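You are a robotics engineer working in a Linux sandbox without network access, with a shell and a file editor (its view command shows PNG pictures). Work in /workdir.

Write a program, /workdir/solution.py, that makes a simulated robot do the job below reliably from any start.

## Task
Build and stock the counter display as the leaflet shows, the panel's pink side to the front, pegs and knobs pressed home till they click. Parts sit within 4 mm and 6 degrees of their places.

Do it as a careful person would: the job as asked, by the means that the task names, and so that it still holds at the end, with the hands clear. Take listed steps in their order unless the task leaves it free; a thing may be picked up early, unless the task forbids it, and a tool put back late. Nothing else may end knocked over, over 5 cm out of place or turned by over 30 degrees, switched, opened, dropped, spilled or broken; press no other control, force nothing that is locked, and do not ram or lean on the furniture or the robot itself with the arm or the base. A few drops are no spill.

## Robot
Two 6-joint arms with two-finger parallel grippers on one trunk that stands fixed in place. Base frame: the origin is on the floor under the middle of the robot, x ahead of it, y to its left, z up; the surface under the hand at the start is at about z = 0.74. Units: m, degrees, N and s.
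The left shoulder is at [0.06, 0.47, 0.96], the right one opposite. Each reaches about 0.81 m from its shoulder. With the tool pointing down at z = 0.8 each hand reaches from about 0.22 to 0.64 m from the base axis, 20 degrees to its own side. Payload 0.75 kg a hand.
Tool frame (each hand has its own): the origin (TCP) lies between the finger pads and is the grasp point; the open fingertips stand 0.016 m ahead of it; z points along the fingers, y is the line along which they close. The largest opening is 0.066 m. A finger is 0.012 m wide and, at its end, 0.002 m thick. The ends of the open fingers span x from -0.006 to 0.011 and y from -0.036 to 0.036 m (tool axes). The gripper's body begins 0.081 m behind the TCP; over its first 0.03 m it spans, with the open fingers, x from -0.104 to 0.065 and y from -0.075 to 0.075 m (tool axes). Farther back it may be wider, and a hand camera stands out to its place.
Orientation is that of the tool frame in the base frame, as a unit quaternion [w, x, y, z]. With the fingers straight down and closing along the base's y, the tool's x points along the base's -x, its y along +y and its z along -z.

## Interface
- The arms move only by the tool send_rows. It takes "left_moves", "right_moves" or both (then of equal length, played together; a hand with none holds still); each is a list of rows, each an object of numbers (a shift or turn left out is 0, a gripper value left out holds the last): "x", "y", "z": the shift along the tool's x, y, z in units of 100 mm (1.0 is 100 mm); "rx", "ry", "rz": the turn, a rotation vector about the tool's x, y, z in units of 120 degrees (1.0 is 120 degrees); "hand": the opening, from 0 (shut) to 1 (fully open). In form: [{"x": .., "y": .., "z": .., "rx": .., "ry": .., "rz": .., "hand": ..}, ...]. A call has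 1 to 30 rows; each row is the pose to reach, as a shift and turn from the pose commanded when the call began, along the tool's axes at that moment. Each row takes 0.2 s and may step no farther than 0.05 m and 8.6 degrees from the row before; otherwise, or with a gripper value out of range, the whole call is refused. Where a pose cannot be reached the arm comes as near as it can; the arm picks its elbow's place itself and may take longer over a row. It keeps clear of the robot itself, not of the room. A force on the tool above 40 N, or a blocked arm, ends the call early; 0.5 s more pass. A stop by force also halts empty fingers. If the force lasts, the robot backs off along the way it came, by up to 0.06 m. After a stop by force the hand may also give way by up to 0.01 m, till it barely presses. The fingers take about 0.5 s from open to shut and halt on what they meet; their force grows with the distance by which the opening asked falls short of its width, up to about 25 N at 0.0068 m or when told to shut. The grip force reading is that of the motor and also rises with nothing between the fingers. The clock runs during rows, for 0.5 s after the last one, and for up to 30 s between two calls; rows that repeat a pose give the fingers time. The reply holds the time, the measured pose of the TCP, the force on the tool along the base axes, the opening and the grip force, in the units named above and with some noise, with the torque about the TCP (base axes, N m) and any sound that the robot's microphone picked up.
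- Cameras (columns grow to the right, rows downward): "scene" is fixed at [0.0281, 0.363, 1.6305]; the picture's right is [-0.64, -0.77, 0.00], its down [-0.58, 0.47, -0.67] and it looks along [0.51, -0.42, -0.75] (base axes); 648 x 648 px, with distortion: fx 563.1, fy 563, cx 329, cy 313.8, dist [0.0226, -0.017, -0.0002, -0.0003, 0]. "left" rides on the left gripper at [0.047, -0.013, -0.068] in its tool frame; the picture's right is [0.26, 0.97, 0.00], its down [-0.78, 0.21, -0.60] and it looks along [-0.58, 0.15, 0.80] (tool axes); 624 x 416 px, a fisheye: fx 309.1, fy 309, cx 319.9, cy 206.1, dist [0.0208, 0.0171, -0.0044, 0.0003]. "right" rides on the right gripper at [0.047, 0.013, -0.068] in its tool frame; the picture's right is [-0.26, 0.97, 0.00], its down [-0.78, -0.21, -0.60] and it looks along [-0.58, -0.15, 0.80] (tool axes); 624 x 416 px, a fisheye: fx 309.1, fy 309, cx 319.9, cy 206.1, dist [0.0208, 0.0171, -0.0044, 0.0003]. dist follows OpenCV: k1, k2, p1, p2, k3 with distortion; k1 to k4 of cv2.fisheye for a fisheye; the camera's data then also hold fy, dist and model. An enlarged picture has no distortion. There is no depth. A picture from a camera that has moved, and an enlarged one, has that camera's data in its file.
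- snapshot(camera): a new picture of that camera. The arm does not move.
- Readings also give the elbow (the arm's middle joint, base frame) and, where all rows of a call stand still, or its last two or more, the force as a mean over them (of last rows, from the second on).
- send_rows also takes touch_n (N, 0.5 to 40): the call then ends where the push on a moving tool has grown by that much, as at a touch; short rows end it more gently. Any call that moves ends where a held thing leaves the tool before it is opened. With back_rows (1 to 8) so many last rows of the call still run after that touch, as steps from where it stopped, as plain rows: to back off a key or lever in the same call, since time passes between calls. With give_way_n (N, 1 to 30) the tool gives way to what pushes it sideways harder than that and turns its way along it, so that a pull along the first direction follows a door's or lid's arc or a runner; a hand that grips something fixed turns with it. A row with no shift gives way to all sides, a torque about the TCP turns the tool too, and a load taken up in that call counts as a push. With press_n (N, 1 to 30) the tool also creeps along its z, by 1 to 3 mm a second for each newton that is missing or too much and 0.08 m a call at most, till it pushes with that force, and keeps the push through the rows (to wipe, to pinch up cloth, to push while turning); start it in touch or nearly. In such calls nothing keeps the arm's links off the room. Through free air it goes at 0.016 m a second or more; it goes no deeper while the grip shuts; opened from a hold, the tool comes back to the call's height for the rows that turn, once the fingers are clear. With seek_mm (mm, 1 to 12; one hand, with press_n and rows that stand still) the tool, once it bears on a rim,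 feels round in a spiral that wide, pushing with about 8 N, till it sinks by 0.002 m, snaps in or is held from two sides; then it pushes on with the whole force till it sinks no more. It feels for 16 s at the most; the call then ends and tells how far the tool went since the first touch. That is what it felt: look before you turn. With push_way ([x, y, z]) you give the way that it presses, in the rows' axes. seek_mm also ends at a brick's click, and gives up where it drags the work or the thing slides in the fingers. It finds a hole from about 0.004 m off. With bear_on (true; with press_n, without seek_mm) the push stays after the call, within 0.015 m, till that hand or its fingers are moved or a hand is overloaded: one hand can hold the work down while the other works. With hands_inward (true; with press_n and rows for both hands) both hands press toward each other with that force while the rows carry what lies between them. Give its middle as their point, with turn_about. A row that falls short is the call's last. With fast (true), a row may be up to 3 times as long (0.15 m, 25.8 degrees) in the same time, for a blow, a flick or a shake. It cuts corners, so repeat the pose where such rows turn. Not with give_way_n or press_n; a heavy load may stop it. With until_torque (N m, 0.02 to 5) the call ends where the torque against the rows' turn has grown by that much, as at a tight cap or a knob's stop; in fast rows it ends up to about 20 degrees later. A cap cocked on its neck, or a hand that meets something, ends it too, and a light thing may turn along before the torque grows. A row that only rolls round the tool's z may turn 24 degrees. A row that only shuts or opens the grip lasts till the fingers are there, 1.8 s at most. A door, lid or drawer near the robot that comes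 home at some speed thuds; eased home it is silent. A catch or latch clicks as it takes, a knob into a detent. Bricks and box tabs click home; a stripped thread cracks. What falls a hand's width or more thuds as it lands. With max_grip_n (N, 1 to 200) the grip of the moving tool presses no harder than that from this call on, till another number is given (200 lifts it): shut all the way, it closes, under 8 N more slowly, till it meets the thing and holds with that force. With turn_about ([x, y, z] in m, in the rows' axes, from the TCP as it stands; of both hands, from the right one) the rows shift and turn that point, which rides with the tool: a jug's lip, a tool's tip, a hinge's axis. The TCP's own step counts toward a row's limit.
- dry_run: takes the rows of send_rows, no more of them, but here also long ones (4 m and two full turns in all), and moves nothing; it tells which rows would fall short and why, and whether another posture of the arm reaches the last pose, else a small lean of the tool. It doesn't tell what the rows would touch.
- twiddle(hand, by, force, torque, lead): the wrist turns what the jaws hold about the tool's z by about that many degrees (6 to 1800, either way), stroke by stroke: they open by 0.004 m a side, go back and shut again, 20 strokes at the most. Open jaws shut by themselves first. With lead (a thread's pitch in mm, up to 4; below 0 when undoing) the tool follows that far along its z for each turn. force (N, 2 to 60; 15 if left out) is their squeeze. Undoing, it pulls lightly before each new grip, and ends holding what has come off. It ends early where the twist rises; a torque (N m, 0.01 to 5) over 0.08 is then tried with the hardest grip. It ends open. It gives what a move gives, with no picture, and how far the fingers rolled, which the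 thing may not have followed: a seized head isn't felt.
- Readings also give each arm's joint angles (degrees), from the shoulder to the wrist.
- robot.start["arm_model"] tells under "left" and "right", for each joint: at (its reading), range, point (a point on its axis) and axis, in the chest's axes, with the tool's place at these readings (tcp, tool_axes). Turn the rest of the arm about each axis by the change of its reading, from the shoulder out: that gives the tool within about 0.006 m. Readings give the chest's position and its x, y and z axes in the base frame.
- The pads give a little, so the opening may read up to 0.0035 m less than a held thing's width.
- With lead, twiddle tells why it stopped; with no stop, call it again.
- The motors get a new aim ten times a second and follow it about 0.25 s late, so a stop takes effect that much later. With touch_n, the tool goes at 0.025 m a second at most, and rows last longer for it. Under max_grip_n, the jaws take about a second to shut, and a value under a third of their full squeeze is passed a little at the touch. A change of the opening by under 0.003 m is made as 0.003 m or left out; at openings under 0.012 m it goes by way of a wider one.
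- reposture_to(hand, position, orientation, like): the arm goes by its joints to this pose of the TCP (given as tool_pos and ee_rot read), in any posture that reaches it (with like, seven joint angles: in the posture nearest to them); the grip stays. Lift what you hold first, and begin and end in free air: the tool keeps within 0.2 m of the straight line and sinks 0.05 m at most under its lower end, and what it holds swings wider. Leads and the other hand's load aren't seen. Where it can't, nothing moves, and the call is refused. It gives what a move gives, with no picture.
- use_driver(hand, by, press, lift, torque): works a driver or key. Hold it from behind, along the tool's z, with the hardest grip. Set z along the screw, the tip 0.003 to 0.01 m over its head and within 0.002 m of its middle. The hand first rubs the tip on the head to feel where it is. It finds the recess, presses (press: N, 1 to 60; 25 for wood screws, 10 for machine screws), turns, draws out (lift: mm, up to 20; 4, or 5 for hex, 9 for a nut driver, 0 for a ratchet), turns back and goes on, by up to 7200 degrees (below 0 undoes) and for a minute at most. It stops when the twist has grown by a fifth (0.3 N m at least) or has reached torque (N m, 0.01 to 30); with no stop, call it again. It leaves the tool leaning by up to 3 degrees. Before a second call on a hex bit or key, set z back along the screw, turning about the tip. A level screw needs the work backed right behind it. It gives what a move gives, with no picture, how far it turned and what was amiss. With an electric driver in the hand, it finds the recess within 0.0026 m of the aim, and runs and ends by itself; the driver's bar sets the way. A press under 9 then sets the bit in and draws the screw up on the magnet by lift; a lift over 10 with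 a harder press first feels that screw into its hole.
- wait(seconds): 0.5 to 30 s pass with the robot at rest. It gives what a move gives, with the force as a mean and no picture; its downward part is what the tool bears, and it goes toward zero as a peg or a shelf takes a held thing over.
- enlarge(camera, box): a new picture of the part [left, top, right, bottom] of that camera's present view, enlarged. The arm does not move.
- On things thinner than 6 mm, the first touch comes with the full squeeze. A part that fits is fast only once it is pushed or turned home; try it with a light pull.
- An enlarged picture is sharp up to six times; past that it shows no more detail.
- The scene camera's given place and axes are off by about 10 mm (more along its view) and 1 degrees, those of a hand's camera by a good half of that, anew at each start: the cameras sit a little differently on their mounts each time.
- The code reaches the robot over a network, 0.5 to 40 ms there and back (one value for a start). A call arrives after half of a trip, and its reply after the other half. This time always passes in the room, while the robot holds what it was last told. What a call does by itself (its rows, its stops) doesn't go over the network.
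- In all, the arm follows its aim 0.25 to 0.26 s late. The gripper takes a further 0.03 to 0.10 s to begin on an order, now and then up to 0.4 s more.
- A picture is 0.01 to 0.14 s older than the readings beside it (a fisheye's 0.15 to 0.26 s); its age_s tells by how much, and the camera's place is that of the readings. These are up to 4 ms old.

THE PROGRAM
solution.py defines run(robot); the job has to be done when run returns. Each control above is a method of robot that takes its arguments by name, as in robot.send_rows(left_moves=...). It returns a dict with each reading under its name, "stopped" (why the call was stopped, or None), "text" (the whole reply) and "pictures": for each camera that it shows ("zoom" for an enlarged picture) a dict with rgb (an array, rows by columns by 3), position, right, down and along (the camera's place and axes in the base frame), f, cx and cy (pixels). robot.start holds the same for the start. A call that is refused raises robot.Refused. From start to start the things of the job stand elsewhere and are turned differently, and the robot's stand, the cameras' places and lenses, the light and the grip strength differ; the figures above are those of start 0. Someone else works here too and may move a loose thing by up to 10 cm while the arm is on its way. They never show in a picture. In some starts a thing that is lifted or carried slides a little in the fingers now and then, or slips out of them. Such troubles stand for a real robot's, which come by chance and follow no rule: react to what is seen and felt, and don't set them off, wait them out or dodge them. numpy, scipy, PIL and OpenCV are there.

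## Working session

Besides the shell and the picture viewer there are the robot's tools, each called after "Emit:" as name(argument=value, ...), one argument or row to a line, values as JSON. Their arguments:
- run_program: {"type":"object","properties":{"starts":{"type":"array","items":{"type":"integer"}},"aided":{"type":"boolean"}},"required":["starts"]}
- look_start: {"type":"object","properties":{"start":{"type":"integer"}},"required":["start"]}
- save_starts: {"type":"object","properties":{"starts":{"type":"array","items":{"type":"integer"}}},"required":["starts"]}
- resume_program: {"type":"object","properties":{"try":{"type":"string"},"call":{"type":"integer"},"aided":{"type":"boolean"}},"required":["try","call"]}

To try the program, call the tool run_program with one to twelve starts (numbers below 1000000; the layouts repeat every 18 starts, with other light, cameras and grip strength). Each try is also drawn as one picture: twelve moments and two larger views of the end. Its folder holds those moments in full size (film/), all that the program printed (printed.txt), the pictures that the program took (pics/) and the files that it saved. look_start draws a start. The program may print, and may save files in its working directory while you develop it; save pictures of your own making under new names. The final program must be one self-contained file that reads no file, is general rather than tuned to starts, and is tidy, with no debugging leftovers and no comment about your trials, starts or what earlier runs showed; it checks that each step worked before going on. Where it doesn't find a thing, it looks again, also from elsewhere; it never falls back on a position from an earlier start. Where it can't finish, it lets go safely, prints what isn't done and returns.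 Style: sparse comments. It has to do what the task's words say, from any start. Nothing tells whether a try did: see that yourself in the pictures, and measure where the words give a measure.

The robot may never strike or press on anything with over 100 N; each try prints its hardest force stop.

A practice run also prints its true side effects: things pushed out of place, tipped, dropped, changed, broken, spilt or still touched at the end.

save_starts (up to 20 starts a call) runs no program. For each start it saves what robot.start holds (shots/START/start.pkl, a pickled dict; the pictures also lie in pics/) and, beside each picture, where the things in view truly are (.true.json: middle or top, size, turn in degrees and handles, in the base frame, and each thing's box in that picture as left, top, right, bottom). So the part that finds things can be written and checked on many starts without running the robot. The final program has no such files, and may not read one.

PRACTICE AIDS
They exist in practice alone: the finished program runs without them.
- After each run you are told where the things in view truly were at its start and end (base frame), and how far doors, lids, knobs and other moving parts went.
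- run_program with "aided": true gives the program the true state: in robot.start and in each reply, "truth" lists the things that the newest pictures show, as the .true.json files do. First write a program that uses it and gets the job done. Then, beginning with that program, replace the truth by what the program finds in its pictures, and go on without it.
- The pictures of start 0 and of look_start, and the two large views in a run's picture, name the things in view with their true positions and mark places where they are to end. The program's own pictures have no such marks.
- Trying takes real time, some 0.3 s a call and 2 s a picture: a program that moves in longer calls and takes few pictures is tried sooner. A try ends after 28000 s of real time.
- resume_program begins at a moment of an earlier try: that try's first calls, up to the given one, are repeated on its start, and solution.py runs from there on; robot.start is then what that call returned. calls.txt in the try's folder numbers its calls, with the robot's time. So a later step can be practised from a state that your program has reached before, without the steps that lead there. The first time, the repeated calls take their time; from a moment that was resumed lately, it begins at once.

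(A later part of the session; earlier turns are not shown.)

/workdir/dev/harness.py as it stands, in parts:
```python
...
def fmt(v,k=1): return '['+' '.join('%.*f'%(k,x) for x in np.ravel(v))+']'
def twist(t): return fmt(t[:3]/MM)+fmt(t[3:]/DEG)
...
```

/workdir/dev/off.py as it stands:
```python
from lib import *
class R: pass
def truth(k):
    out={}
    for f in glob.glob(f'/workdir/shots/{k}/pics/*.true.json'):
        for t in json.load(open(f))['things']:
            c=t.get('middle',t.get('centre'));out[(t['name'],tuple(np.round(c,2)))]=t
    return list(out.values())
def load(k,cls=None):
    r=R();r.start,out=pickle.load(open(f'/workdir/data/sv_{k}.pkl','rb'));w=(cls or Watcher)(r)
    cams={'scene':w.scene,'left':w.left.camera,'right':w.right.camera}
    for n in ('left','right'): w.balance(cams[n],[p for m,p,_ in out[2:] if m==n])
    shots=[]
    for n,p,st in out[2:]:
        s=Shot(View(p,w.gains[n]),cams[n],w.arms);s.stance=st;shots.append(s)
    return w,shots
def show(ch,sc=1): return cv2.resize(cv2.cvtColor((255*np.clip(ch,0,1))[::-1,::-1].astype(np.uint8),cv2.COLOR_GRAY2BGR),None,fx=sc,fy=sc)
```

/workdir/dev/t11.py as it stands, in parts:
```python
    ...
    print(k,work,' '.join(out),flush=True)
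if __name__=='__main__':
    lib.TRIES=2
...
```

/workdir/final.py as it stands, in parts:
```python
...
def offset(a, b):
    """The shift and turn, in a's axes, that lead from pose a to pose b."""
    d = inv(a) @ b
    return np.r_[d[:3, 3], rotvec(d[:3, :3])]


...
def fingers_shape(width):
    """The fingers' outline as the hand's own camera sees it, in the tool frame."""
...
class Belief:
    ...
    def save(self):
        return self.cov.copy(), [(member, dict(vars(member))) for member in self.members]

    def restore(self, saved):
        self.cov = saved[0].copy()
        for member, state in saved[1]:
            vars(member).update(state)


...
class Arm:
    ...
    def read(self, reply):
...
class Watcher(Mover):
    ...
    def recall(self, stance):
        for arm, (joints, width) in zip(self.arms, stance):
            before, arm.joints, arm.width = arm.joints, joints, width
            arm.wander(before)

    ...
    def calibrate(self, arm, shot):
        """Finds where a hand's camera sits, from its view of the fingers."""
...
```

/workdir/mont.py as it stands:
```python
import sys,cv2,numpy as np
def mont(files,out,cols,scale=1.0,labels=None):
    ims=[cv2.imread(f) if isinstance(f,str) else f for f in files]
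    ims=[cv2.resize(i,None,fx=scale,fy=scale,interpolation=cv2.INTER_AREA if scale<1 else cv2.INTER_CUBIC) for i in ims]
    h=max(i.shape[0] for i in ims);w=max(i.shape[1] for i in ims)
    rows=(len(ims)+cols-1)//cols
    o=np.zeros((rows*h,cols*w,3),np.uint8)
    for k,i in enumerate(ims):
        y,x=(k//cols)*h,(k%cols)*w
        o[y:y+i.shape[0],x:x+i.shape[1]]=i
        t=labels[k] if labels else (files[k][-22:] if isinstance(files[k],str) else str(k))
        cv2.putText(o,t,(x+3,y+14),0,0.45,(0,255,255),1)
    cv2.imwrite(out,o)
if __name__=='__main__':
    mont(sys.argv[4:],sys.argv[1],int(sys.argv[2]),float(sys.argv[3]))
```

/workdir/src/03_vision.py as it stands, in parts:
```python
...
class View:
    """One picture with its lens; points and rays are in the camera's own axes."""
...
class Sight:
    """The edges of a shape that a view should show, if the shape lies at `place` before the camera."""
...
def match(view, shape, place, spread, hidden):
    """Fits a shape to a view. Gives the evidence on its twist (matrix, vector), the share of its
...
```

```bash
cd /workdir; cat > /tmp/s.py <<'E'
import glob,re
for f in sorted(glob.glob('/workdir/runs/06[5-8]_start*/log.txt')):
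    step=None;out={};meet={}
    L=open(f).read().splitlines();cur=None
    for l in L:
        if l.startswith('STEP'): step=l.split()[1]
        m=re.match(r'\s+> press ([\d.]+) ([\d.]+) \[(\S+) (\S+) (\S+)\]',l)
        if m:
            if float(m[1])==2: out.setdefault(step,[]).append('')
            out[step][-1]='%d/%.0f'%(float(m[1]),float(m[3 if 'peg' in step else 5]))
        if 'out of reach' in l: meet[step]=meet.get(step,0)+1
    print(f.split('/')[-2][1:].replace('_start',':'),' | '.join(','.join(v) for k,v in out.items()),meet or '')
E
python3 /tmp/s.py; grep -h "out of reach" runs/06[5-8]_start*/log.txt | sed 's/.*approached//' | cut -c1-200 | head -20; cat dev/log.py | head -50
```

```text
65:7 12/-4 | 14/-4 
66:18  
66:19 14/5 | 22/-0,22/0,14/6 | 12/6 | 12/6 
66:21  
66:22 14/6 
66:27 14/5 | 14/6 | 14/5 | 14/6 
66:29  
66:32 17/4 | 14/6 | 12/5 | 12/6 
66:34 17/4 | 22/4,22/5 | 14/5 | 14/3 
67:18  
67:20 14/4 | 17/4 | 17/3 | 14/4 | 12/-3 | 14/-2 
67:21 14/5 | 14/6 | 14/6 | 12/5 | 14/-5 | 12/-5 
67:23 19/5 | 17/4 | 17/5 | 14/4 | 9/-4 | 14/-4 
67:24 17/4 | 14/6 | 22/-1,14/7 | 14/4 | 12/-2 | 17/-3 
67:26 22/1,17/14 | 17/7 | 14/7 | 14/6 | 12/-2 | 12/-3 
67:28 17/5 | 17/4 | 12/6 | 12/5 | 9/-4 | 14/-4 
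67:30 14/6 | 14/4 | 14/5 | 14/4 | 9/-4 | 14/-4 
68:36 17/6 | 19/7 | 12/7 | 12/7 | 14/-5 | 19/-5 
68:37 17/5 | 14/6 | 14/4 | 20/6,12/3 | 12/-4 | 12/-2 {'peg4': 6}
68:40 17/5 | 14/6 | 14/5 | 12/6 | 12/-3 | 12/-2 
68:43  
68:45 14/4 | 14/5 | 22/2,12/11 | 14/6 | 12/-4 | 9/-2 
68:47 17/6 | 22/0,4/7,4/7,22/-1,22/1,22/6,14/6 | 12/6 | 14/4 | 12/-3 | 14/-5 
68:49 17/5 | 22/2,22/8,22/12,14/6 | 14/5 | 14/4 | 9/-3 | 14/-5 
68:50 17/6 | 14/6 | 14/6 | 22/-0,14/8 | 9/-3 | 14/-3 
 as far as the arm can: row 1 (row 1: the arm would meet the other arm; short by 0.005 m and 1.0 degrees)
 as far as the arm can: row 1 (row 1: the arm would meet the other arm; short by 0.017 m and 2.0 degrees)
 as far as the arm can: row 1 (row 1: the arm would meet the other arm; short by 0.009 m and 1.0 degrees)
 as far as the arm can: row 1 (row 1: the arm would meet the other arm; short by 0.036 m and 5.0 degrees)
 as far as the arm can: row 1 (row 1: the arm would meet the other arm; short by 0.018 m and 1.0 degrees)
 as far as the arm can: row 1 (row 1: the arm would meet the other arm; short by 0.005 m and 1.0 degrees)
import time,pickle
class Logged:
    """dev wrapper: writes every reply's unusual lines to log.txt"""
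    def __init__(s,robot,name='log.txt'):
        s.r=robot;s.start=robot.start;s.Refused=robot.Refused;s.f=open(name,'w');s.n=0;s.before=0;s.last=robot.start
    def note(s,*a): print(*a,file=s.f,flush=True)
    def __getattr__(s,k):
        fn=getattr(s.r,k)
        def call(**kw):
            try: r=fn(**kw)
            except s.Refused as e:
                s.note('   REFUSED',k,e);raise
            s.n+=1
            if 'left_tool_pos' in r: s.last=r
            usual=('t:','left_','right_','chest ','left joints allow','right joints allow')
            odd=[l for l in r.get('text','').splitlines() if l.strip() and not l.startswith(usual)] if k not in('snapshot','enlarge') else []
            d={a:(len(b) if a.endswith('moves') else b) for a,b in kw.items() if a not in('position','orientation','like')}
            side=[x for x in('left','right') if x+'_moves' in kw or kw.get('hand')==x]
            rd=' '.join(f"{r[x+'_tool_pos']} F{r.get(x+'_mean force',r[x+'_wrist_force'])} w{r[x+'_grip_width']} g{r[x+'_grasp_force']}" for x in side if x+'_tool_pos' in r)
            s.note(f'#{s.n+s.before}',k,d,rd,*odd)
            return r
        return call
```

```bash
cd /workdir; ./lg 068_start45 | awk '/STEP peg1/,/^#546 /' | cut -c1-150 | head -120
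```

```text
STEP peg1 t=891.8 03:45:28
GRASP peg right [0.0 -3.0 -22.6] z [0.00 -0.97 0.26] x [0.00 0.26 0.97] -0.02
#474 reposture_to {'hand': 'left'} [0.3821, 0.0477, 0.9499] F[5.4, -4.3, 0.7] w0.0201 g0.0 
#475 {'left': 24} [0.2671, 0.4461, 1.0683] F[1.0, 2.5, -1.1] w0.0201 g0.1 
#476 {'right': 30} [0.4405, -0.2998, 0.8336] F[1.9, 1.6, 5.7] w0.0232 g0.1 
#477 {'right': 6} [0.4474, -0.3255, 0.8129] F[-4.3, -1.1, -2.8] w0.0232 g0.0 
   see 0478_131_r peg 0.87 236 [1.8 -0.4 -4.3][-1.4 -0.8 0.0]
#479 {'right': 6} [0.4521, -0.3222, 0.7897] F[-7.7, -4.5, 4.8] w0.0232 g0.3 
   see 0480_132_r peg 0.82 222 [0.3 -0.2 0.6][-0.2 0.1 -0.0]
#481 {'right': 7} [0.4564, -0.3215, 0.7721] F[-20.9, -7.3, 16.2] w0.0229 g0.2 
#482 {'right': 2} [0.4565, -0.3213, 0.7722] F[-4.1, 0.0, 5.7] w0.0229 g0.1  stopped in row 2 (right hand): the force on the tool passed its limit at 4
  > at peg [0.4 -0.3 -4.1][-0.1 0.1 -0.3] [-24 27 115 19 25 142]
#483 {'right': 1} [0.4564, -0.3212, 0.7723] F[0.0, 0.4, 4.6] w0.0186 g32.1 
  > grope 0.0186 [0.     0.     0.0012]
#484 {'right': 1} [0.4566, -0.3214, 0.7724] F[0.42, 0.25, 2.85] w0.0236 g0.0 
#485 {'right': 2} [0.4585, -0.3219, 0.768] F[-9.2, -3.8, 5.6] w0.0236 g0.1 
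#486 {'right': 1} [0.459, -0.3214, 0.7679] F[3.6, 1.7, 1.3] w0.017 g32.2 
  > grope 0.017 [-0.     -0.     -0.0012]
#487 {'right': 1} [0.4592, -0.3215, 0.7679] F[2.55, 1.94, 0.56] w0.0242 g0.1 
#488 {'right': 2} [0.4586, -0.3222, 0.7676] F[16.4, 5.0, -7.8] w0.0239 g0.0 
#489 {'right': 2} [0.4582, -0.3222, 0.7682] F[17.6, 4.9, -9.3] w0.0242 g0.0 
#490 {'right': 2} [0.4573, -0.3222, 0.7695] F[21.6, 4.2, -9.8] w0.0242 g0.1 
#491 {'right': 2} [0.4574, -0.3219, 0.7694] F[17.1, 2.1, 4.5] w0.0239 g0.2 
#492 {'right': 2} [0.4575, -0.3217, 0.7695] F[11.0, -2.7, 6.7] w0.0239 g0.0 
#493 {'right': 1} [0.4575, -0.321, 0.7695] F[-1.0, 0.8, 0.0] w0.0186 g31.9 
  > grope 0.0186 [0.     0.     0.0024]
#494 {'right': 1} [0.4576, -0.3213, 0.7694] F[2.49, 2.15, 0.22] w0.0236 g0.1 
#495 {'right': 2} [0.4591, -0.3218, 0.7672] F[-9.7, -3.3, 6.5] w0.0236 g0.0 
#496 {'right': 2} [0.4594, -0.321, 0.7672] F[0.2, 0.8, -4.5] w0.0236 g0.0 
#497 {'right': 2} [0.4595, -0.3218, 0.7673] F[8.8, 4.8, -6.9] w0.0236 g0.0 
#498 {'right': 2} [0.4589, -0.3224, 0.7671] F[8.8, 3.0, -7.9] w0.0236 g0.1 
#499 {'right': 2} [0.4592, -0.3227, 0.7676] F[0.9, -0.7, -7.5] w0.0236 g0.1 
#500 {'right': 1} [0.4592, -0.3211, 0.7678] F[-0.2, 3.8, 1.4] w0.017 g31.9 
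  > grope 0.017 [-0.     -0.     -0.0024]
#501 {'right': 1} [0.4593, -0.3228, 0.7679] F[-5.22, -1.11, 1.15] w0.0242 g0.1 
#502 {'right': 2} [0.4586, -0.3234, 0.7675] F[18.1, 5.5, -8.2] w0.0245 g0.2 
#503 {'right': 2} [0.4573, -0.3233, 0.7695] F[18.6, 1.4, -8.9] w0.0242 g0.0 
#504 {'right': 2} [0.4573, -0.323, 0.7695] F[15.1, 0.0, 4.6] w0.0239 g0.0 
#505 {'right': 2} [0.4573, -0.3226, 0.7693] F[13.8, -4.1, 5.0] w0.0236 g0.0 
#506 {'right': 2} [0.4573, -0.3225, 0.7693] F[20.1, -4.6, 5.5] w0.0232 g0.1 
#507 {'right': 1} [0.4572, -0.3208, 0.7693] F[-7.3, 0.6, -1.4] w0.0186 g32.2 
#508 {'right': 1} [0.4573, -0.3223, 0.7693] F[-8.23, -2.52, 0.93] w0.0236 g0.1 
#509 {'right': 8} [0.4444, -0.3244, 0.8086] F[9.8, 3.4, -8.6] w0.0236 g0.1 
the fingers missed the peg
GRASP peg right [0.0 -3.0 -22.9] z [0.00 -0.98 0.17] x [0.00 0.17 0.98] -0.16
#510 reposture_to {'hand': 'right'} [0.444, -0.3243, 0.8089] F[-0.3, -0.5, -3.1] w0.0236 g0.1 
#511 {'right': 6} [0.4498, -0.3258, 0.813] F[-1.6, -2.1, -0.6] w0.0236 g0.1 
   see 0512_133_r peg 0.82 209 [-0.2 0.2 0.1][-0.2 0.0 -0.0]
#513 {'right': 6} [0.4549, -0.323, 0.7911] F[-9.5, -3.8, 4.8] w0.0236 g0.1 
#514 {'right': 2} [0.4557, -0.3243, 0.7907] F[1.5, 1.2, 4.8] w0.0236 g0.1 
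   see 0515_134_r peg 0.82 227 [0.3 0.2 -0.4][0.1 -0.1 -0.0]
#516 {'right': 7} [0.4591, -0.3241, 0.7697] F[-10.6, -3.6, 5.3] w0.0236 g0.0 
#517 {'right': 2} [0.4591, -0.3236, 0.7687] F[1.2, -0.6, 7.4] w0.0236 g0.0 
#518 {'right': 2} [0.4589, -0.3237, 0.7688] F[10.4, 2.7, -9.0] w0.0236 g0.0 
  > at peg [0.9 0.2 0.2][0.0 0.4 -0.4] [-23 29 111 12 30 150]
#519 {'right': 1} [0.4588, -0.3233, 0.7688] F[-2.8, -0.7, -0.1] w0.0186 g32.2 
  > grope 0.0186 [0.     0.     0.0012]
#520 {'right': 1} [0.4589, -0.3238, 0.7688] F[-1.4, -0.41, -2.66] w0.0236 g0.2 
#521 {'right': 1} [0.4589, -0.323, 0.7691] F[2.4, 2.3, -0.4] w0.0177 g32.1 
  > grope 0.0177 [-0.     -0.     -0.0012]
#522 {'right': 1} [0.4588, -0.3229, 0.7692] F[1.4, 1.38, -2.45] w0.0239 g0.1 
#523 {'right': 2} [0.4585, -0.323, 0.7691] F[13.7, 4.5, -9.3] w0.0239 g0.0 
#524 {'right': 2} [0.4584, -0.323, 0.7691] F[20.5, 7.0, -10.7] w0.0239 g0.1 
#525 {'right': 2} [0.4581, -0.3231, 0.769] F[23.6, 8.8, -14.0] w0.0242 g1.1 
#526 {'right': 2} [0.458, -0.3232, 0.7691] F[24.8, 8.9, -15.9] w0.0242 g2.3 
#527 {'right': 2} [0.4579, -0.3233, 0.7692] F[29.1, 9.9, -17.5] w0.0245 g1.9 
#528 {'right': 1} [0.4581, -0.3233, 0.7695] F[7.4, 3.8, -0.4] w0.0186 g32.3 
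  > grope 0.0186 [0.     0.     0.0024]
#529 {'right': 1} [0.4582, -0.3237, 0.7693] F[5.81, 2.49, -3.7] w0.0245 g0.7 
#530 {'right': 2} [0.4586, -0.3236, 0.7695] F[-10.2, -3.4, 4.0] w0.0245 g0.1 
#531 {'right': 2} [0.4607, -0.3228, 0.7693] F[-11.6, -4.4, 3.9] w0.0245 g0.0 
#532 {'right': 2} [0.4595, -0.3243, 0.7675] F[1.9, 0.6, 3.6] w0.0245 g0.0 
#533 {'right': 2} [0.4592, -0.3239, 0.7679] F[-1.8, -1.7, -8.0] w0.0245 g0.1 
#534 {'right': 2} [0.46, -0.3235, 0.7687] F[-1.0, -1.5, -8.2] w0.0245 g0.2 
#535 {'right': 1} [0.46, -0.3233, 0.7689] F[-0.7, 0.1, 0.4] w0.017 g31.5 
  > grope 0.017 [-0.     -0.     -0.0024]
#536 {'right': 1} [0.4596, -0.3237, 0.7689] F[-0.31, 0.2, -2.54] w0.0242 g0.1 
#537 {'right': 2} [0.4586, -0.3241, 0.7688] F[16.8, 4.1, -11.7] w0.0242 g0.3 
#538 {'right': 2} [0.4582, -0.324, 0.769] F[19.1, 3.4, -16.9] w0.0245 g1.1 
#539 {'right': 2} [0.4581, -0.324, 0.7691] F[28.1, 6.7, -18.5] w0.0245 g1.0 
#540 {'right': 2} [0.4577, -0.3241, 0.7694] F[24.5, 3.4, -21.3] w0.0245 g1.2 
#541 {'right': 2} [0.458, -0.3242, 0.7696] F[-1.1, -0.9, -2.2] w0.0242 g0.4  stopped in row 2 (right hand): the force on the tool passed its limit at 
#542 {'right': 1} [0.4583, -0.3231, 0.7693] F[-1.8, -1.1, -0.4] w0.0186 g32.0 
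#543 {'right': 1} [0.4583, -0.3235, 0.7693] F[0.62, 0.05, 0.3] w0.0245 g0.1 
#544 {'right': 8} [0.4479, -0.3258, 0.8101] F[12.4, 4.5, -8.7] w0.0245 g0.1 
the fingers missed the peg
GRASP peg right [0.0 -3.0 -22.9] z [0.00 -0.98 0.17] x [0.00 0.17 0.98] -0.12
#545 reposture_to {'hand': 'right'} [0.4486, -0.3254, 0.8102] F[6.7, 2.5, -2.5] w0.0245 g0.0 
#546 {'right': 6} [0.4496, -0.3255, 0.8136] F[-1.7, -0.9, -1.0] w0.0245 g0.0 
```

```bash
cd /workdir; python3 mont.py v/a.png 2 1 runs/068_start45/ov/0478_* runs/068_start45/ov/0480_* runs/068_start45/ov/0515_* runs/068_start47/ov/0337_*; ./lg 068_start45 | awk '/^#546 /,/STEP peg3/' | grep -E "GRASP|at peg|grope|missed|see .* peg" | grep -v "_l " | cut -c1-110 | head -70; grep -c grope runs/06[6-8]_start*/log.txt | grep -v ":0"; grep -h "at peg" runs/06[78]_start*/log.txt | cut -c1-30 | tr '\n' ' ' | sed 's/> at peg//g; s/  */ /g' | cut -c1-1500
```

```text
   see 0547_135_r peg 0.84 235 [0.5 0.3 -0.3][-0.2 -0.1 0.0]
   see 0549_136_r peg 0.81 223 [-0.5 -0.0 0.2][0.2 0.1 0.0]
  > at peg [0.5 -0.3 -2.8][-0.1 -0.1 0.4] [-23 28 111 12 31 149]
  > grope 0.0186 [0.     0.     0.0012]
  > grope 0.0186 [-0.     -0.     -0.0012]
  > grope 0.0186 [0.     0.     0.0024]
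  > grope 0.017 [-0.     -0.     -0.0024]
the fingers missed the peg
GRASP peg right [0.0 -3.0 -22.9] z [0.00 -0.98 0.17] x [0.00 0.17 0.98] -0.08
   see 0588_137_r peg 0.84 233 [-0.1 0.0 0.3][-0.2 0.1 -0.0]
   see 0590_138_r peg 0.82 225 [-0.0 -0.1 0.3][0.2 -0.0 0.0]
  > at peg [0.1 -0.6 -3.1][-0.2 -0.4 -0.5] [-23 28 111 12 32 150]
  > grope 0.0186 [0.     0.     0.0012]
  > grope 0.017 [-0.     -0.     -0.0012]
  > grope 0.0186 [0.     0.     0.0024]
   see 0625_140_r peg 0.88 119 [3.1 0.2 0.9][0.1 1.4 -1.1]
   see 0625_140_r peg 0.91 117 [3.6 -0.0 0.7][-0.1 1.6 -1.4]
   see 0625_140_r peg 0.87 116 [3.7 0.2 0.6][0.2 1.0 -0.5]
   see 0629_142_r peg 0.88 146 [0.3 0.1 0.2][0.3 -0.1 -0.2]
GRASP brace [-93.0 5.7 -31.0] [0.62 -0.59 -0.52] 0.13
   see 0663_146_r peg 0.89 200 [1.8 -1.2 -0.1][-1.5 0.5 -0.2]
GRASP peg right [0.0 -3.0 -22.9] z [0.00 -0.98 0.17] x [0.00 0.17 0.98] -0.15
   see 0666_147_r peg 0.82 229 [1.3 -0.7 -3.9][0.3 0.1 0.0]
   see 0669_148_r peg 0.86 239 [0.1 0.2 -0.5][0.2 -0.1 -0.0]
  > at peg [0.9 0.3 -3.0][-0.2 -0.2 -0.7] [-17 27 114 10 30 158]
  > grope 0.0186 [0.     0.     0.0012]
  > grope 0.0177 [-0.     -0.     -0.0012]
  > grope 0.0186 [0.     0.     0.0024]
  > grope 0.017 [-0.     -0.     -0.0024]
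the fingers missed the peg
GRASP peg right [0.0 -3.0 -22.9] z [0.00 -0.98 0.17] x [0.00 0.17 0.98] -0.17
   see 0703_149_r peg 0.82 230 [0.2 0.0 -0.1][-0.4 -0.0 0.0]
   see 0705_150_r peg 0.86 238 [-0.2 0.1 0.1][0.2 0.0 0.0]
  > at peg [0.7 -0.7 -3.1][0.0 -0.4 -0.8] [-17 27 114 10 29 159]
  > grope 0.0186 [0.     0.     0.0012]
  > grope 0.0177 [-0.     -0.     -0.0012]
  > grope 0.0186 [0.     0.     0.0024]
  > grope 0.017 [-0.     -0.     -0.0024]
the fingers missed the peg
GRASP peg right [0.0 -3.0 -22.9] z [0.00 -0.98 0.17] x [0.00 0.17 0.98] -0.17
   see 0744_151_r peg 0.81 223 [-0.2 -0.4 -0.0][-0.2 -0.0 -0.0]
   see 0746_152_r peg 0.86 238 [0.2 0.2 0.1][0.3 0.1 -0.0]
  > at peg [-0.2 0.2 -3.3][-0.1 -0.4 -0.8] [-17 27 115 10 29 159]
  > grope 0.0186 [0.     0.     0.0012]
  > grope 0.0186 [-0.     -0.     -0.0012]
  > grope 0.0186 [0.     0.     0.0024]
  > grope 0.0186 [-0.     -0.     -0.0024]
the fingers missed the peg
GRASP peg right [0.0 -3.0 -22.9] z [0.00 -0.98 0.17] x [0.00 0.17 0.98] -0.21
   see 0777_153_r peg 0.80 203 [-0.1 -0.2 0.1][-0.2 -0.0 -0.0]
   see 0779_154_r peg 0.84 230 [1.1 0.3 0.4][0.2 0.2 -0.0]
  > at peg [-0.8 0.6 -3.5][-0.2 -0.2 -0.9] [-17 26 115 11 29 158]
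  > grope 0.0186 [0.     0.     0.0012]
  > grope 0.0186 [-0.     -0.     -0.0012]
  > grope 0.0186 [0.     0.     0.0024]
   see 0812_156_r peg 0.88 118 [2.3 -0.3 1.5][0.7 0.4 -0.8]
   see 0812_156_r peg 0.88 126 [2.4 -0.4 1.5][0.8 0.4 -4.0]
   see 0812_156_r peg 0.85 119 [2.9 -0.6 1.3][1.1 0.1 0.7]
   see 0816_158_r peg 0.90 148 [0.2 -0.1 -0.0][0.2 -0.2 -0.1]
   see 0823_161_r peg 0.92 149 [0.2 -0.1 1.0][0.1 -0.1 -0.1]
GRASP brace [-31.0 6.2 -31.0] [0.66 -0.50 -0.56] 0.24
   see 0859_165_r peg 0.90 222 [1.0 -1.2 -0.3][-1.5 1.4 -0.0]
runs/066_start19/log.txt:1
runs/066_start22/log.txt:1
runs/066_start32/log.txt:2
runs/066_start34/log.txt:2
runs/067_start21/log.txt:3
runs/067_start26/log.txt:1
runs/068_start45/log.txt:34
 [-0.4 0.4 -0.2][-0. [0.4 0.1 0.4][-0.0 [0.4 -0.9 0.0][0.1 [-0.4 0.5 -0.1][-0. [-1.7 0.6 4.6][-0.2 [-0.4 0.4 0.6][0.2 [0.2 0.3 -0.4][-0.1 [0.5 0.5 0.3][-0.1 [0.1 -0.2 0.1][0.1 [-0.4 0.0 0.3][0.0 [-0.3 -0.2 0.3][-0. [-0.8 0.3 0.1][0.0 [-0.2 0.3 0.6][-0.2 [-0.1 -0.8 -0.1][0. [0.1 0.1 -0.0][-0.2 [-0.0 -0.1 -0.2][0. [0.0 -0.1 0.2][-0.2 [0.5 0.1 0.6][-0.1 [0.8 0.6 -0.0][-0.2 [-1.0 -0.0 -0.1][-0 [-2.0 0.9 -4.7][-0. [0.8 -0.1 -0.3][0.2 [-0.6 0.2 -0.3][0.2 [0.6 -0.3 0.4][0.0 [0.3 0.4 0.2][-0.1 [0.0 0.8 -0.3][0.1 [-0.4 -0.2 -0.5][0. [0.4 0.0 0.5][0.1 0 [0.8 -0.4 -0.6][0.1 [0.4 0.3 0.5][0.0 - [-0.4 1.0 -0.2][-0. [-0.5 -0.2 0.6][0.2 [-0.3 0.1 0.1][-0.1 [0.0 0.4 -0.6][0.1 [-0.4 -0.5 0.0][-0. [0.8 0.0 0.2][0.1 - [0.3 0.4 0.6][0.1 0 [-1.6 0.6 -0.3][-0. [0.7 -0.0 -0.1][-0. [0.2 -0.1 -0.3][-0. [0.4 -0.3 -4.1][-0. [0.9 0.2 0.2][0.0 0 [0.5 -0.3 -2.8][-0. [0.1 -0.6 -3.1][-0. [0.9 0.3 -3.0][-0.2 [0.7 -0.7 -3.1][0.0 [-0.2 0.2 -3.3][-0. [-0.8 0.6 -3.5][-0. [-0.7 -0.5 -5.0][0. [-1.4 0.0 -0.4][0.1 [0.1 -0.5 0.7][-0.1 [1.7 1.3 -0.1][-0.2 [-0.5 0.3 -0.3][0.1 [0.5 0.0 -0.1][0.0 [0.0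 -0.2 -0.2][0.1 [-0.7 0.5 -0.5][-0. [0.1 -0.1 0.6][-0.0 [-0.4 0.1 -0.2][0.2 [-0.2 0.8 -0.0][-0. [0.7 0.5 -0.2][0.2 [0.1 0.0 0.0][0.1 - [-0.3 -0.2 0.7][-0. 
```

View /workdir/v/a.png

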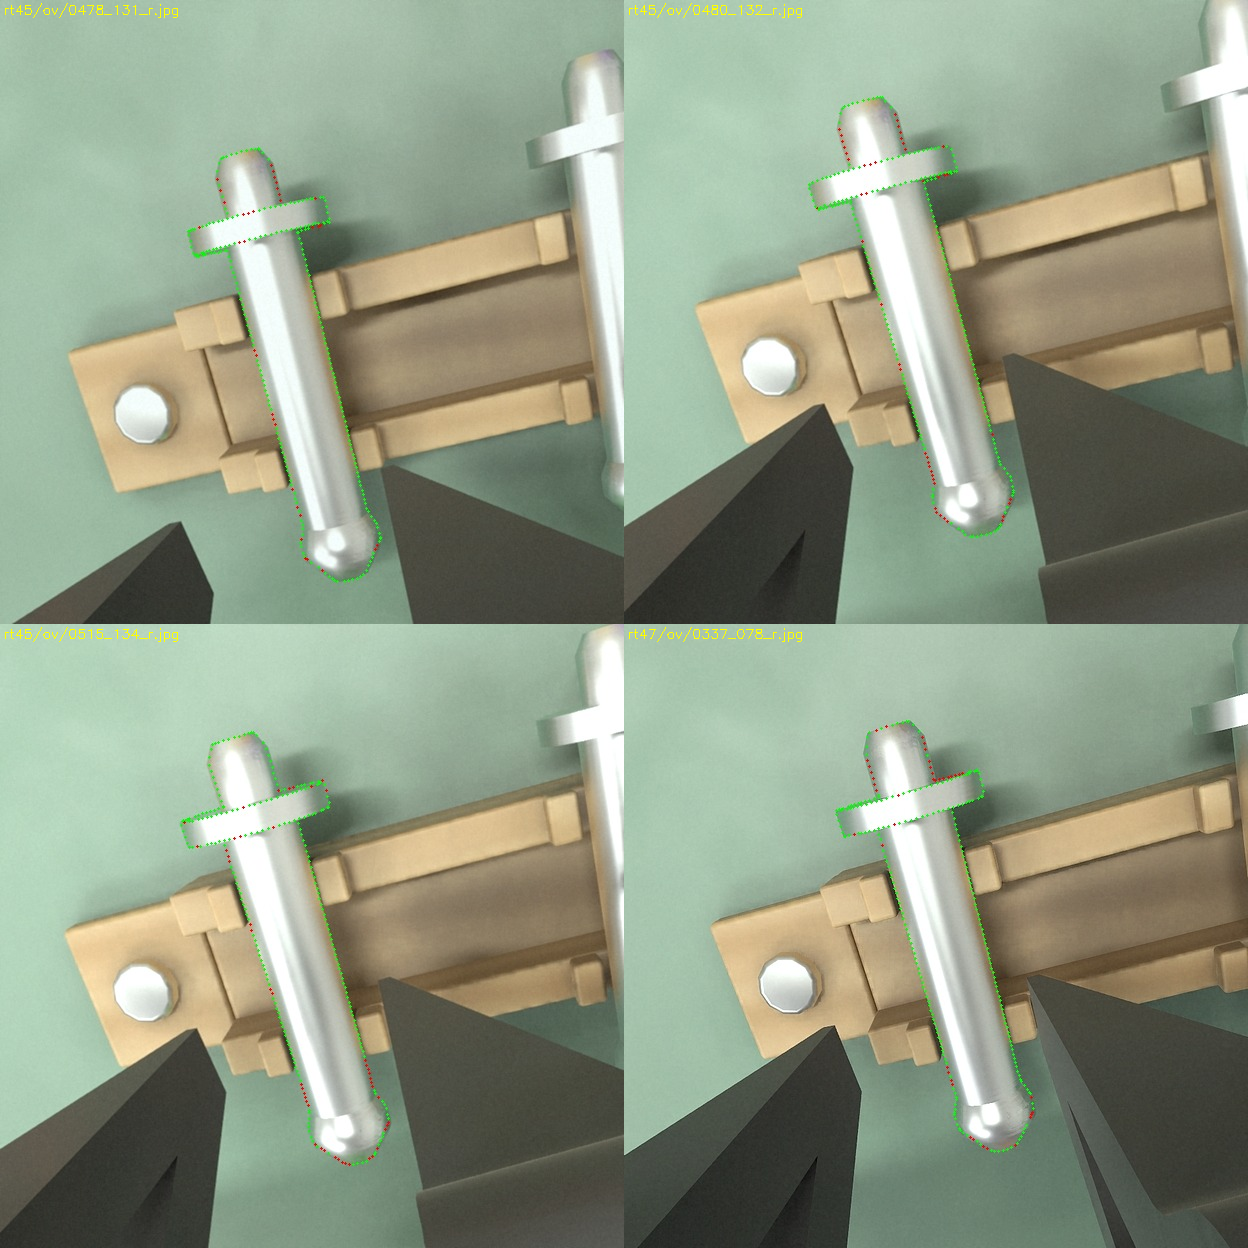

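```bash
cd /workdir; cat > /tmp/q.py <<'E'
from harness import *
import sys,glob
for r in sys.argv[1:]:
  for c in ('findingtheparts','panel','peg4','greentub'):
    job=pickle.load(open(f'/workdir/runs/{r}/{c}.pkl','rb'))[0]
    print(r,c[:6],*[a.side[0]+twist(offset(a.mount,a.camera.local))+fmt(np.sqrt(np.diag(job.belief.cov)[a.camera.slot])[:3]/MM,2) for a in job.arms], fmt(job.pegs[1].position/MM,0) if c in('findingtheparts','panel') else '')
E
./py /tmp/q.py 068_start45 068_start47 068_start36; cat src/04_belief.py; ./lg 068_start45 | awk '/STEP rightpost/,/STEP leftpost/' | grep -v "   see" | grep -v "^#" | cut -c1-130
```

```text
068_start45 findin l[-5.5 4.3 -0.5][-0.2 -0.1 0.5][0.14 0.10 0.13] r[7.4 -1.1 -8.7][-0.3 0.5 -0.1][0.17 0.11 0.18] [489 -376 761]
068_start45 panel l[-5.4 4.1 -0.3][-0.3 -0.2 0.5][0.10 0.09 0.13] r[7.6 -1.0 -9.2][-0.4 0.4 -0.1][0.12 0.09 0.16] [489 -376 761]
068_start45 peg4 l[-5.4 4.1 -0.3][-0.3 -0.2 0.5][0.10 0.08 0.12] r[7.8 -0.9 -9.4][-0.4 0.4 -0.0][0.12 0.09 0.16] 
068_start45 greent l[-5.4 4.1 -0.2][-0.3 -0.2 0.5][0.09 0.08 0.12] r[7.9 -0.7 -9.8][-0.4 0.4 -0.0][0.11 0.09 0.15] 
068_start47 findin l[5.9 -0.6 -3.5][0.1 0.7 -0.1][0.15 0.10 0.13] r[0.9 0.1 -2.3][0.5 0.8 0.1][0.15 0.09 0.13] [479 -379 760]
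068_start47 panel l[6.1 -0.7 -3.4][0.1 0.6 -0.1][0.11 0.08 0.13] r[1.2 0.0 -2.3][0.5 0.6 0.1][0.11 0.08 0.13] [479 -379 760]
068_start47 peg4 l[6.1 -0.8 -3.4][0.1 0.6 -0.1][0.10 0.08 0.12] r[1.2 0.0 -2.3][0.5 0.6 0.1][0.10 0.08 0.13] 
068_start47 greent l[6.0 -0.8 -3.3][0.0 0.6 -0.1][0.09 0.08 0.12] r[1.1 0.0 -2.4][0.5 0.6 0.1][0.09 0.08 0.12] 
068_start36 findin l[5.0 -7.6 -3.9][0.0 -0.2 -0.0][0.16 0.09 0.13] r[3.6 3.6 18.6][-0.1 0.0 0.3][0.13 0.09 0.11] [486 -385 760]
068_start36 panel l[4.9 -7.7 -3.7][-0.0 -0.2 -0.1][0.11 0.08 0.12] r[3.6 3.5 18.6][-0.1 0.0 0.3][0.10 0.08 0.11] [487 -384 760]
068_start36 peg4 l[4.9 -7.8 -3.7][-0.0 -0.2 -0.1][0.11 0.07 0.12] r[3.7 3.5 18.6][-0.1 0.0 0.3][0.09 0.08 0.10] 
068_start36 greent l[4.8 -7.8 -3.6][-0.0 -0.2 -0.1][0.10 0.07 0.12] r[3.6 3.5 18.6][-0.1 0.1 0.3][0.09 0.08 0.10] 

# ---------------------------------------------------------------- what is believed

class Belief:
    """One Gaussian over small corrections to every uncertain pose and joint."""

    def __init__(self, size=216):
        self.cov = np.zeros((size, size))
        self.members = []

    def enrol(self, member, count):
        first = self.members[-1].slot.stop if self.members else 0
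        self.members.append(member)
        return slice(first, first + count)

    def reset(self, slot, cov):
        self.cov[slot], self.cov[:, slot] = 0, 0
        self.cov[slot, slot] = cov

    def rewrite(self, slot, rows):
        self.cov[slot] = rows @ self.cov
        self.cov[:, slot] = self.cov @ rows.T

    def learn(self, rows, info, pull, floor):
        shared = self.cov @ rows.T
        gain = shared @ np.linalg.inv(np.eye(len(rows)) + info @ (rows @ shared + floor))
        self.cov -= gain @ info @ shared.T
        self.cov = (self.cov + self.cov.T) / 2
        step = gain @ pull
        for member in self.members:
            member.correct(step[member.slot])

    def save(self):
        return self.cov.copy(), [(member, dict(vars(member))) for member in self.members]

    def restore(self, saved):
        self.cov = saved[0].copy()
        for member, state in saved[1]:
            vars(member).update(state)


class Body:
    """An uncertain pose, given in the room or in another body."""

    def __init__(self, belief, name, shape=None):
        self.belief, self.name, self.kind, self.shape = belief, name, name.split()[-1], shape
        self.slot = belief.enrol(self, 6)
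        self.parent, self.local, self.known = None, np.eye(4), False
        self.origin, self.lost = None, True  # where it was first found, and whether it has to be looked for
        self.beads = shape.beads() if shape else None

    @property
    def pose(self):
        return self.parent.pose @ self.local if self.parent else self.local

    @property
    def position(self):
        return self.pose[:3, 3]

    def rides_on(self, other):
        return self.parent is other or isinstance(self.parent, Body) and self.parent.rides_on(other)

    def correct(self, step):
        if step.any():
            self.local = self.local @ nudge(step)

    def slope(self):
        """How this body's twist in the room follows the belief's corrections."""
        rows = self.parent.slope() if self.parent else np.zeros((6, len(self.belief.cov)))
        rows[:, self.slot] += adjoint(self.pose)
        return rows

    def slope_from(self, other):
        return adjoint(inv(self.pose)) @ (self.slope() - (other.slope() if other else 0))

    def put(self, place, cov, parent=None, about=None):
        """Starts afresh at a pose in the room; cov is given in the frame `about`."""
        self.parent, self.known = parent, True
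        self.local = inv(parent.pose) @ place if parent else place
        self.belief.reset(self.slot, 0)
        self.loosen(cov, about)

    def loosen(self, cov, about=None):
        carry = np.eye(6) if about is None else adjoint(inv(self.pose) @ about)
        self.belief.cov[self.slot, self.slot] += carry @ cov @ carry.T

    def attach(self, parent):
        place = self.pose
        self.belief.rewrite(self.slot, self.slope_from(parent))
        self.parent, self.local = parent, inv(parent.pose) @ place if parent else place

    def doubt(self, other, point=(0, 0, 0)):
        """The covariance of a point of this body against another body, in the room's axes."""
        rows = self.pose[:3, :3] @ (adjoint(inv(pose(point))) @ self.slope_from(other))[:3]
        return rows @ self.belief.cov @ rows.T
STEP rightpost t=514.1 03:39:06
GRASP post left [0.9 0.0 -110.0] z [-0.87 0.00 -0.50] x [-0.50 0.00 0.87] 0.87
  > at post [-0.6 -0.1 0.4][0.1 -0.1 0.1] [41 33 107 -108 35 -46]
  > lift 0 [-0.6 0.3 4.6]
  > lift 0 [-0.4 0.3 10.0]
  > lift 0 [-1.2 0.7 14.5]
  > lift 0 [1.2 0.3 66.5]
  > regarded post aside [5.7 -2.1 -0.0] gaps [53.3] sd [0.73 1.01 0.57] tilt [-0.3 0.7 -0.4]
  > seen post aside [0.6 -1.7 0.0] gaps [8.6] sd [0.38 0.70 0.45] tilt [-0.0 0.1 0.3]
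  > eased post aside [0.4 1.1 -0.0] gaps [2.5] sd [0.42 0.72 0.47] tilt [0.1 -0.1 0.2]
  > eased post aside [1.3 0.2 -0.0] gaps [2.3] sd [0.44 0.73 0.49] tilt [-0.4 0.2 -0.1]
  > eased post aside [-0.2 -0.5 0.0] gaps [1.8] sd [0.46 0.74 0.50] tilt [0.2 0.1 0.0]
  > pecked post aside [-0.1 -1.2 0.0] gaps [-4.9] sd [0.49 0.76 0.52] tilt [0.0 0.1 0.2]
  > seen post aside [-0.2 -0.7 0.0] gaps [-5.3] sd [0.37 0.92 0.47] tilt [0.1 0.0 0.4]
  > pushed post aside [0.3 -1.4 0.0] gaps [-23.9] sd [0.47 0.97 0.53] tilt [0.3 0.1 0.3]
  > seen post aside [0.2 -0.7 0.0] gaps [-24.2] sd [0.39 1.19 0.86] tilt [0.3 0.0 0.4]
  > pushed post aside [0.5 -1.6 0.0] gaps [-24.4] sd [0.41 1.20 0.87] tilt [0.2 0.3 0.3]
  > seen post aside [0.3 -1.1 0.0] gaps [-24.6] sd [0.38 1.28 1.11] tilt [0.3 0.2 0.4]
  > pushed post aside [0.5 -1.8 0.0] gaps [-24.7] sd [0.40 1.29 1.11] tilt [0.0 0.4 0.3]
  > seen post aside [0.5 -2.2 0.0] gaps [-24.8] sd [0.39 1.34 1.31] tilt [0.1 0.5 0.5]
the post does not go home
  > regarded post aside [-1.2 -1.5 0.0] gaps [48.9] sd [0.68 0.90 0.55] tilt [-0.2 0.4 -1.1]
  > seen post aside [1.2 -0.3 -0.0] gaps [5.2] sd [0.37 0.63 0.44] tilt [-0.1 -0.1 0.2]
  > eased post aside [0.5 2.0 -0.0] gaps [2.1] sd [0.39 0.64 0.45] tilt [0.1 -0.4 0.3]
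  > eased post aside [-0.8 0.6 0.0] gaps [1.4] sd [0.41 0.64 0.46] tilt [0.3 -0.2 -0.1]
  > eased post aside [-1.5 -0.5 0.0] gaps [2.6] sd [0.41 0.65 0.47] tilt [0.0 -0.0 -0.2]
  > eased post aside [-0.9 0.5 0.0] gaps [1.1] sd [0.42 0.65 0.47] tilt [0.1 -0.2 -0.1]
  > pecked post aside [-0.4 0.3 0.0] gaps [-4.4] sd [0.45 0.67 0.49] tilt [0.1 -0.1 0.1]
  > seen post aside [-0.2 0.8 -0.0] gaps [-4.8] sd [0.36 0.85 0.45] tilt [-0.0 -0.2 0.2]
  > pushed post aside [0.7 -1.0 0.0] gaps [-24.8] sd [0.48 0.91 0.53] tilt [-0.0 0.2 0.3]
  > seen post aside [0.3 0.9 -0.0] gaps [-25.0] sd [0.38 1.11 0.87] tilt [0.0 -0.2 0.4]
  > left post 99 [-0.0 -0.0 0.0][-0.1 0.0 -0.3]
CHECKPOINT rightpost 288
STEP leftpost t=645.1 03:41:05
```

```bash
cd /workdir; ls runs/068_start45/pics | sed -n 1,6p; ls runs/068_start45/pics | wc -l; ls runs/068_start45/pics | grep -E "^0?(47[6-9]|48[01]|51[2-5])"; ./lg 068_start45 | grep -n "^#4[78][0-9] " | head -3; sed -n 476,482p runs/068_start45/calls.txt
```

```text
000_left.json
000_left.png
000_right.json
000_right.png
000_scene.json
000_scene.png
598
477_zoom.json
477_zoom.png
478_right.json
478_right.png
479_left.json
479_left.png
481_zoom.json
481_zoom.png
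515_right.json
515_right.png
818:#470 {'left': 2} [0.3836, 0.0177, 0.913] F[-2.7, 2.2, -4.1] w0.0043 g32.0 
819:#471 {'left': 1} [0.3835, 0.0176, 0.9131] F[0.05, -0.45, 0.16] w0.0201 g0.0 
820:#472 {'left': 8} [0.3822, 0.0476, 0.9498] F[4.4, -4.8, -5.3] w0.0201 g0.0 
476 905.1 s send_rows
477 906.9 s send_rows
478 906.9 s enlarge
479 908.7 s send_rows
480 908.8 s enlarge
481 910.9 s send_rows
482 912.0 s send_rows
```

```bash
cd /workdir; cat runs/068_start45/pics/477_zoom.json | cut -c1-600; echo; ls runs/068_start45/pics/*.png | xargs -n1 basename | sed -n '125,150p' | tr '\n' ' '; ls runs/068_start45/ov | sed -n '120,140p' | tr '\n' ' '
```

```text
{"position": [0.2199, -0.0642, 1.0347], "right": [-0.146, 0.7322, 0.6653], "down": [0.2933, -0.6102, 0.736], "along": [0.9448, 0.3026, -0.1256], "f": 1178.6, "cx": -172.6, "cy": 1009.3, "age_s": 0.169}

142_right.png 1433_left.png 1434_right.png 1437_zoom.png 1440_zoom.png 1442_zoom.png 1446_zoom.png 1449_left.png 144_right.png 1450_zoom.png 1453_right.png 1454_zoom.png 148_right.png 151_right.png 153_right.png 157_right.png 159_right.png 161_right.png 163_right.png 168_right.png 170_zoom.png 172_zoom.png 176_zoom.png 179_zoom.png 181_zoom.png 201_right.png 0452_119_r.jpg 0456_120_r.jpg 0457_121_r.jpg 0459_122_r.jpg 0460_123_r.jpg 0462_124_r.jpg 0463_125_r.jpg 0465_126_r.jpg 0466_127_r.jpg 0468_128_r.jpg 0469_129_r.jpg 0473_130_r.jpg 0478_131_r.jpg 0480_132_r.jpg 0512_133_r.jpg 0515_134_r.jpg 0547_135_r.jpg 0549_136_r.jpg 0588_137_r.jpg 0590_138_r.jpg 0624_139_l.jpg 
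```

```bash
cd /workdir; cat > dev/u5.py <<'E'
from harness import *
import sys,glob,json
def pics(r):
    F=sorted(glob.glob(f'/workdir/runs/{r}/pics/*.png'),key=lambda f:int(f.split('/')[-1].split('_')[0]))
    return [f for f in F if not f.split('/')[-1].startswith('000')]
def load(f):
    p=json.load(open(f[:-3]+'json'));p['rgb']=cv2.imread(f)[...,::-1].copy();return p
if __name__=='__main__':
  tiles=[]
  for r,c,n,width in (('068_start45','panel',515,.0236),('068_start47','panel',337,.0236)):
    job=pickle.load(open(f'/workdir/runs/{r}/{c}.pkl','rb'))[0]
    calls=[l.split() for l in open(f'/workdir/runs/{r}/calls.txt')]
    k=[int(c[0]) for c in calls if c[-1] in('enlarge','snapshot')].index(n)
    p=load(pics(r)[k]);v=View(p,job.gains['right']);arm=job.right
    sh=fingers_shape(width);place=inv(arm.camera.local)
    sg=Sight(v,sh,place,lambda p:np.zeros(len(p),bool))
    im=(np.clip(v.rgb,0,1)[...,::-1]**.6*255).astype(np.uint8).copy()
    for u in sg.pixels: cv2.circle(im,(int(round(u[0])),int(round(u[1]))),1,(0,0,255),-1)
    tiles.append(im)
  cv2.imwrite('/workdir/v/a.png',np.hstack(tiles))
E
./py u5.py; ./lg 068_start47 | grep "^#33[4-9] " | cut -c1-100
```

```text
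#335 {'right': 6} [0.4527, -0.3331, 0.7944] F[-13.6, -4.3, 4.3] w0.0242 g0.1 
#336 {'right': 2} [0.4542, -0.332, 0.7944] F[-11.2, -5.4, 5.4] w0.0242 g0.0 
#338 {'right': 7} [0.458, -0.3323, 0.7733] F[-10.4, -3.5, 5.6] w0.0242 g0.0 
#339 {'right': 1} [0.4588, -0.3331, 0.7734] F[5.6, 1.6, 1.0] w0.0087 g33.1 
```

View /workdir/v/a.png

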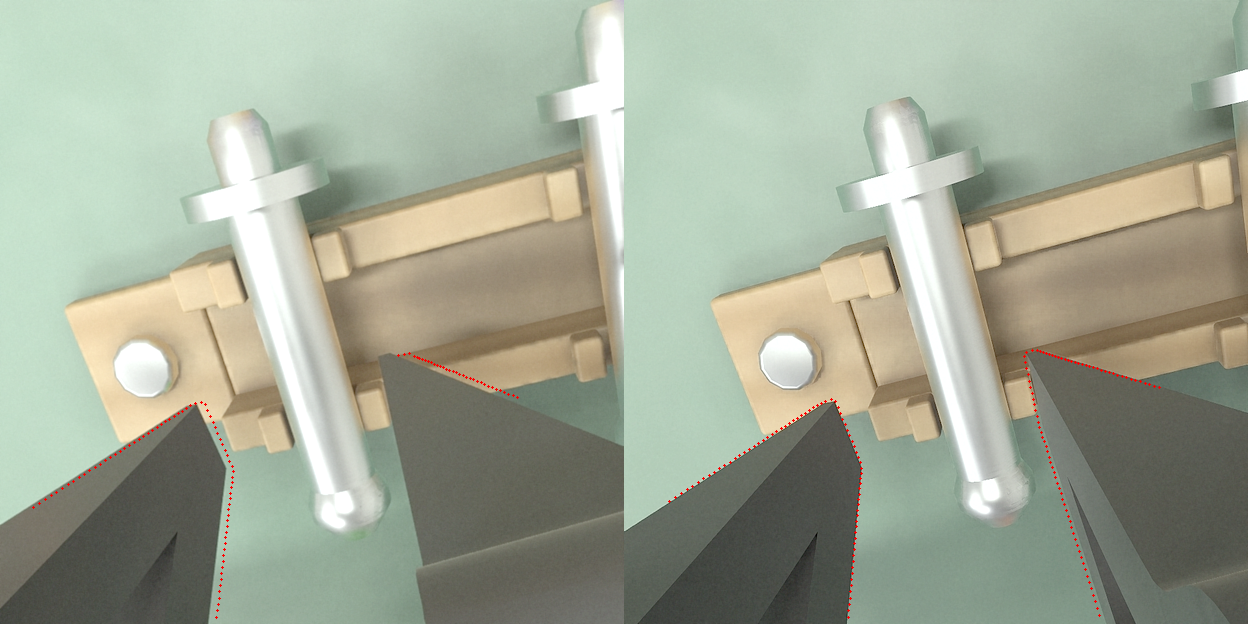

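```bash
cd /workdir; cat > dev/u6.py <<'E'
from off import *
from harness import fmt,twist
import lib
lib.print=lambda *a:None
k=int(sys.argv[1]);side=sys.argv[2]
w,shots=load(k,Builder)
arm=getattr(w,side);S=[s for s in shots if s.camera is arm.camera]
before=w.belief.save();ims=[]
for trial in range(5):
    w.belief.restore(before);out=[]
    for s in S[trial:]+S[:trial]:
        w.recall(s.stance);got=[];old=lib.match
        def spy(*a):
            r=old(*a);got.append(r);return r
        lib.match=spy;w.calibrate(arm,s);lib.match=old
        out.append('%.2f/%d'%got[0][2:4] if got[0] else '-')
        if trial==0 and got[0]:
            im=(np.clip(s.view.rgb,0,1)[...,::-1]**.5*255).astype(np.uint8).copy();sg=got[0][5];im=cv2.resize(im,None,fx=2,fy=2)
            for u,g in zip(sg.pixels*2+.5,sg.good): cv2.circle(im,(int(round(u[0])),int(round(u[1]))),1,(0,255,0) if g>.4 else (0,0,255),-1)
            ims.append(im[250:])
    print(k,side,*out,twist(offset(arm.mount,arm.camera.local)))
cv2.imwrite('/workdir/v/a.png',np.vstack(ims[:2]))
E
./py u6.py 47 right; ./py u6.py 45 right
```

```text
47 right 1.00/142 1.00/142 1.00/139 1.00/139 1.00/139 [1.7 -0.1 -2.1][0.4 0.3 0.1]
47 right 1.00/140 1.00/140 1.00/139 1.00/139 1.00/139 [1.7 -0.1 -2.1][0.4 0.3 0.1]
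47 right 1.00/138 1.00/139 1.00/138 1.00/138 1.00/139 [1.7 -0.1 -2.1][0.4 0.3 0.1]
47 right 1.00/131 1.00/140 1.00/138 1.00/139 1.00/138 [1.7 -0.1 -2.1][0.4 0.3 0.1]
47 right 1.00/145 1.00/141 1.00/139 1.00/139 1.00/139 [1.7 -0.1 -2.1][0.4 0.3 0.1]
45 right 0.90/120 0.88/114 0.89/114 0.89/112 0.83/106 [7.6 -0.9 -8.6][-0.2 0.4 -0.1]
45 right 0.89/111 0.89/113 0.89/114 0.83/106 0.90/115 [7.6 -1.0 -8.6][-0.3 0.4 -0.1]
45 right 0.98/119 1.00/123 1.00/117 0.87/104 0.99/119 [10.3 0.3 -13.1][-0.1 -0.1 0.7]
45 right 1.00/124 1.00/121 0.87/102 0.99/119 0.99/121 [10.3 0.4 -13.1][-0.1 -0.1 0.7]
45 right 1.00/123 0.87/108 0.99/120 0.99/119 1.00/122 [10.3 0.4 -13.1][-0.1 -0.1 0.7]
```

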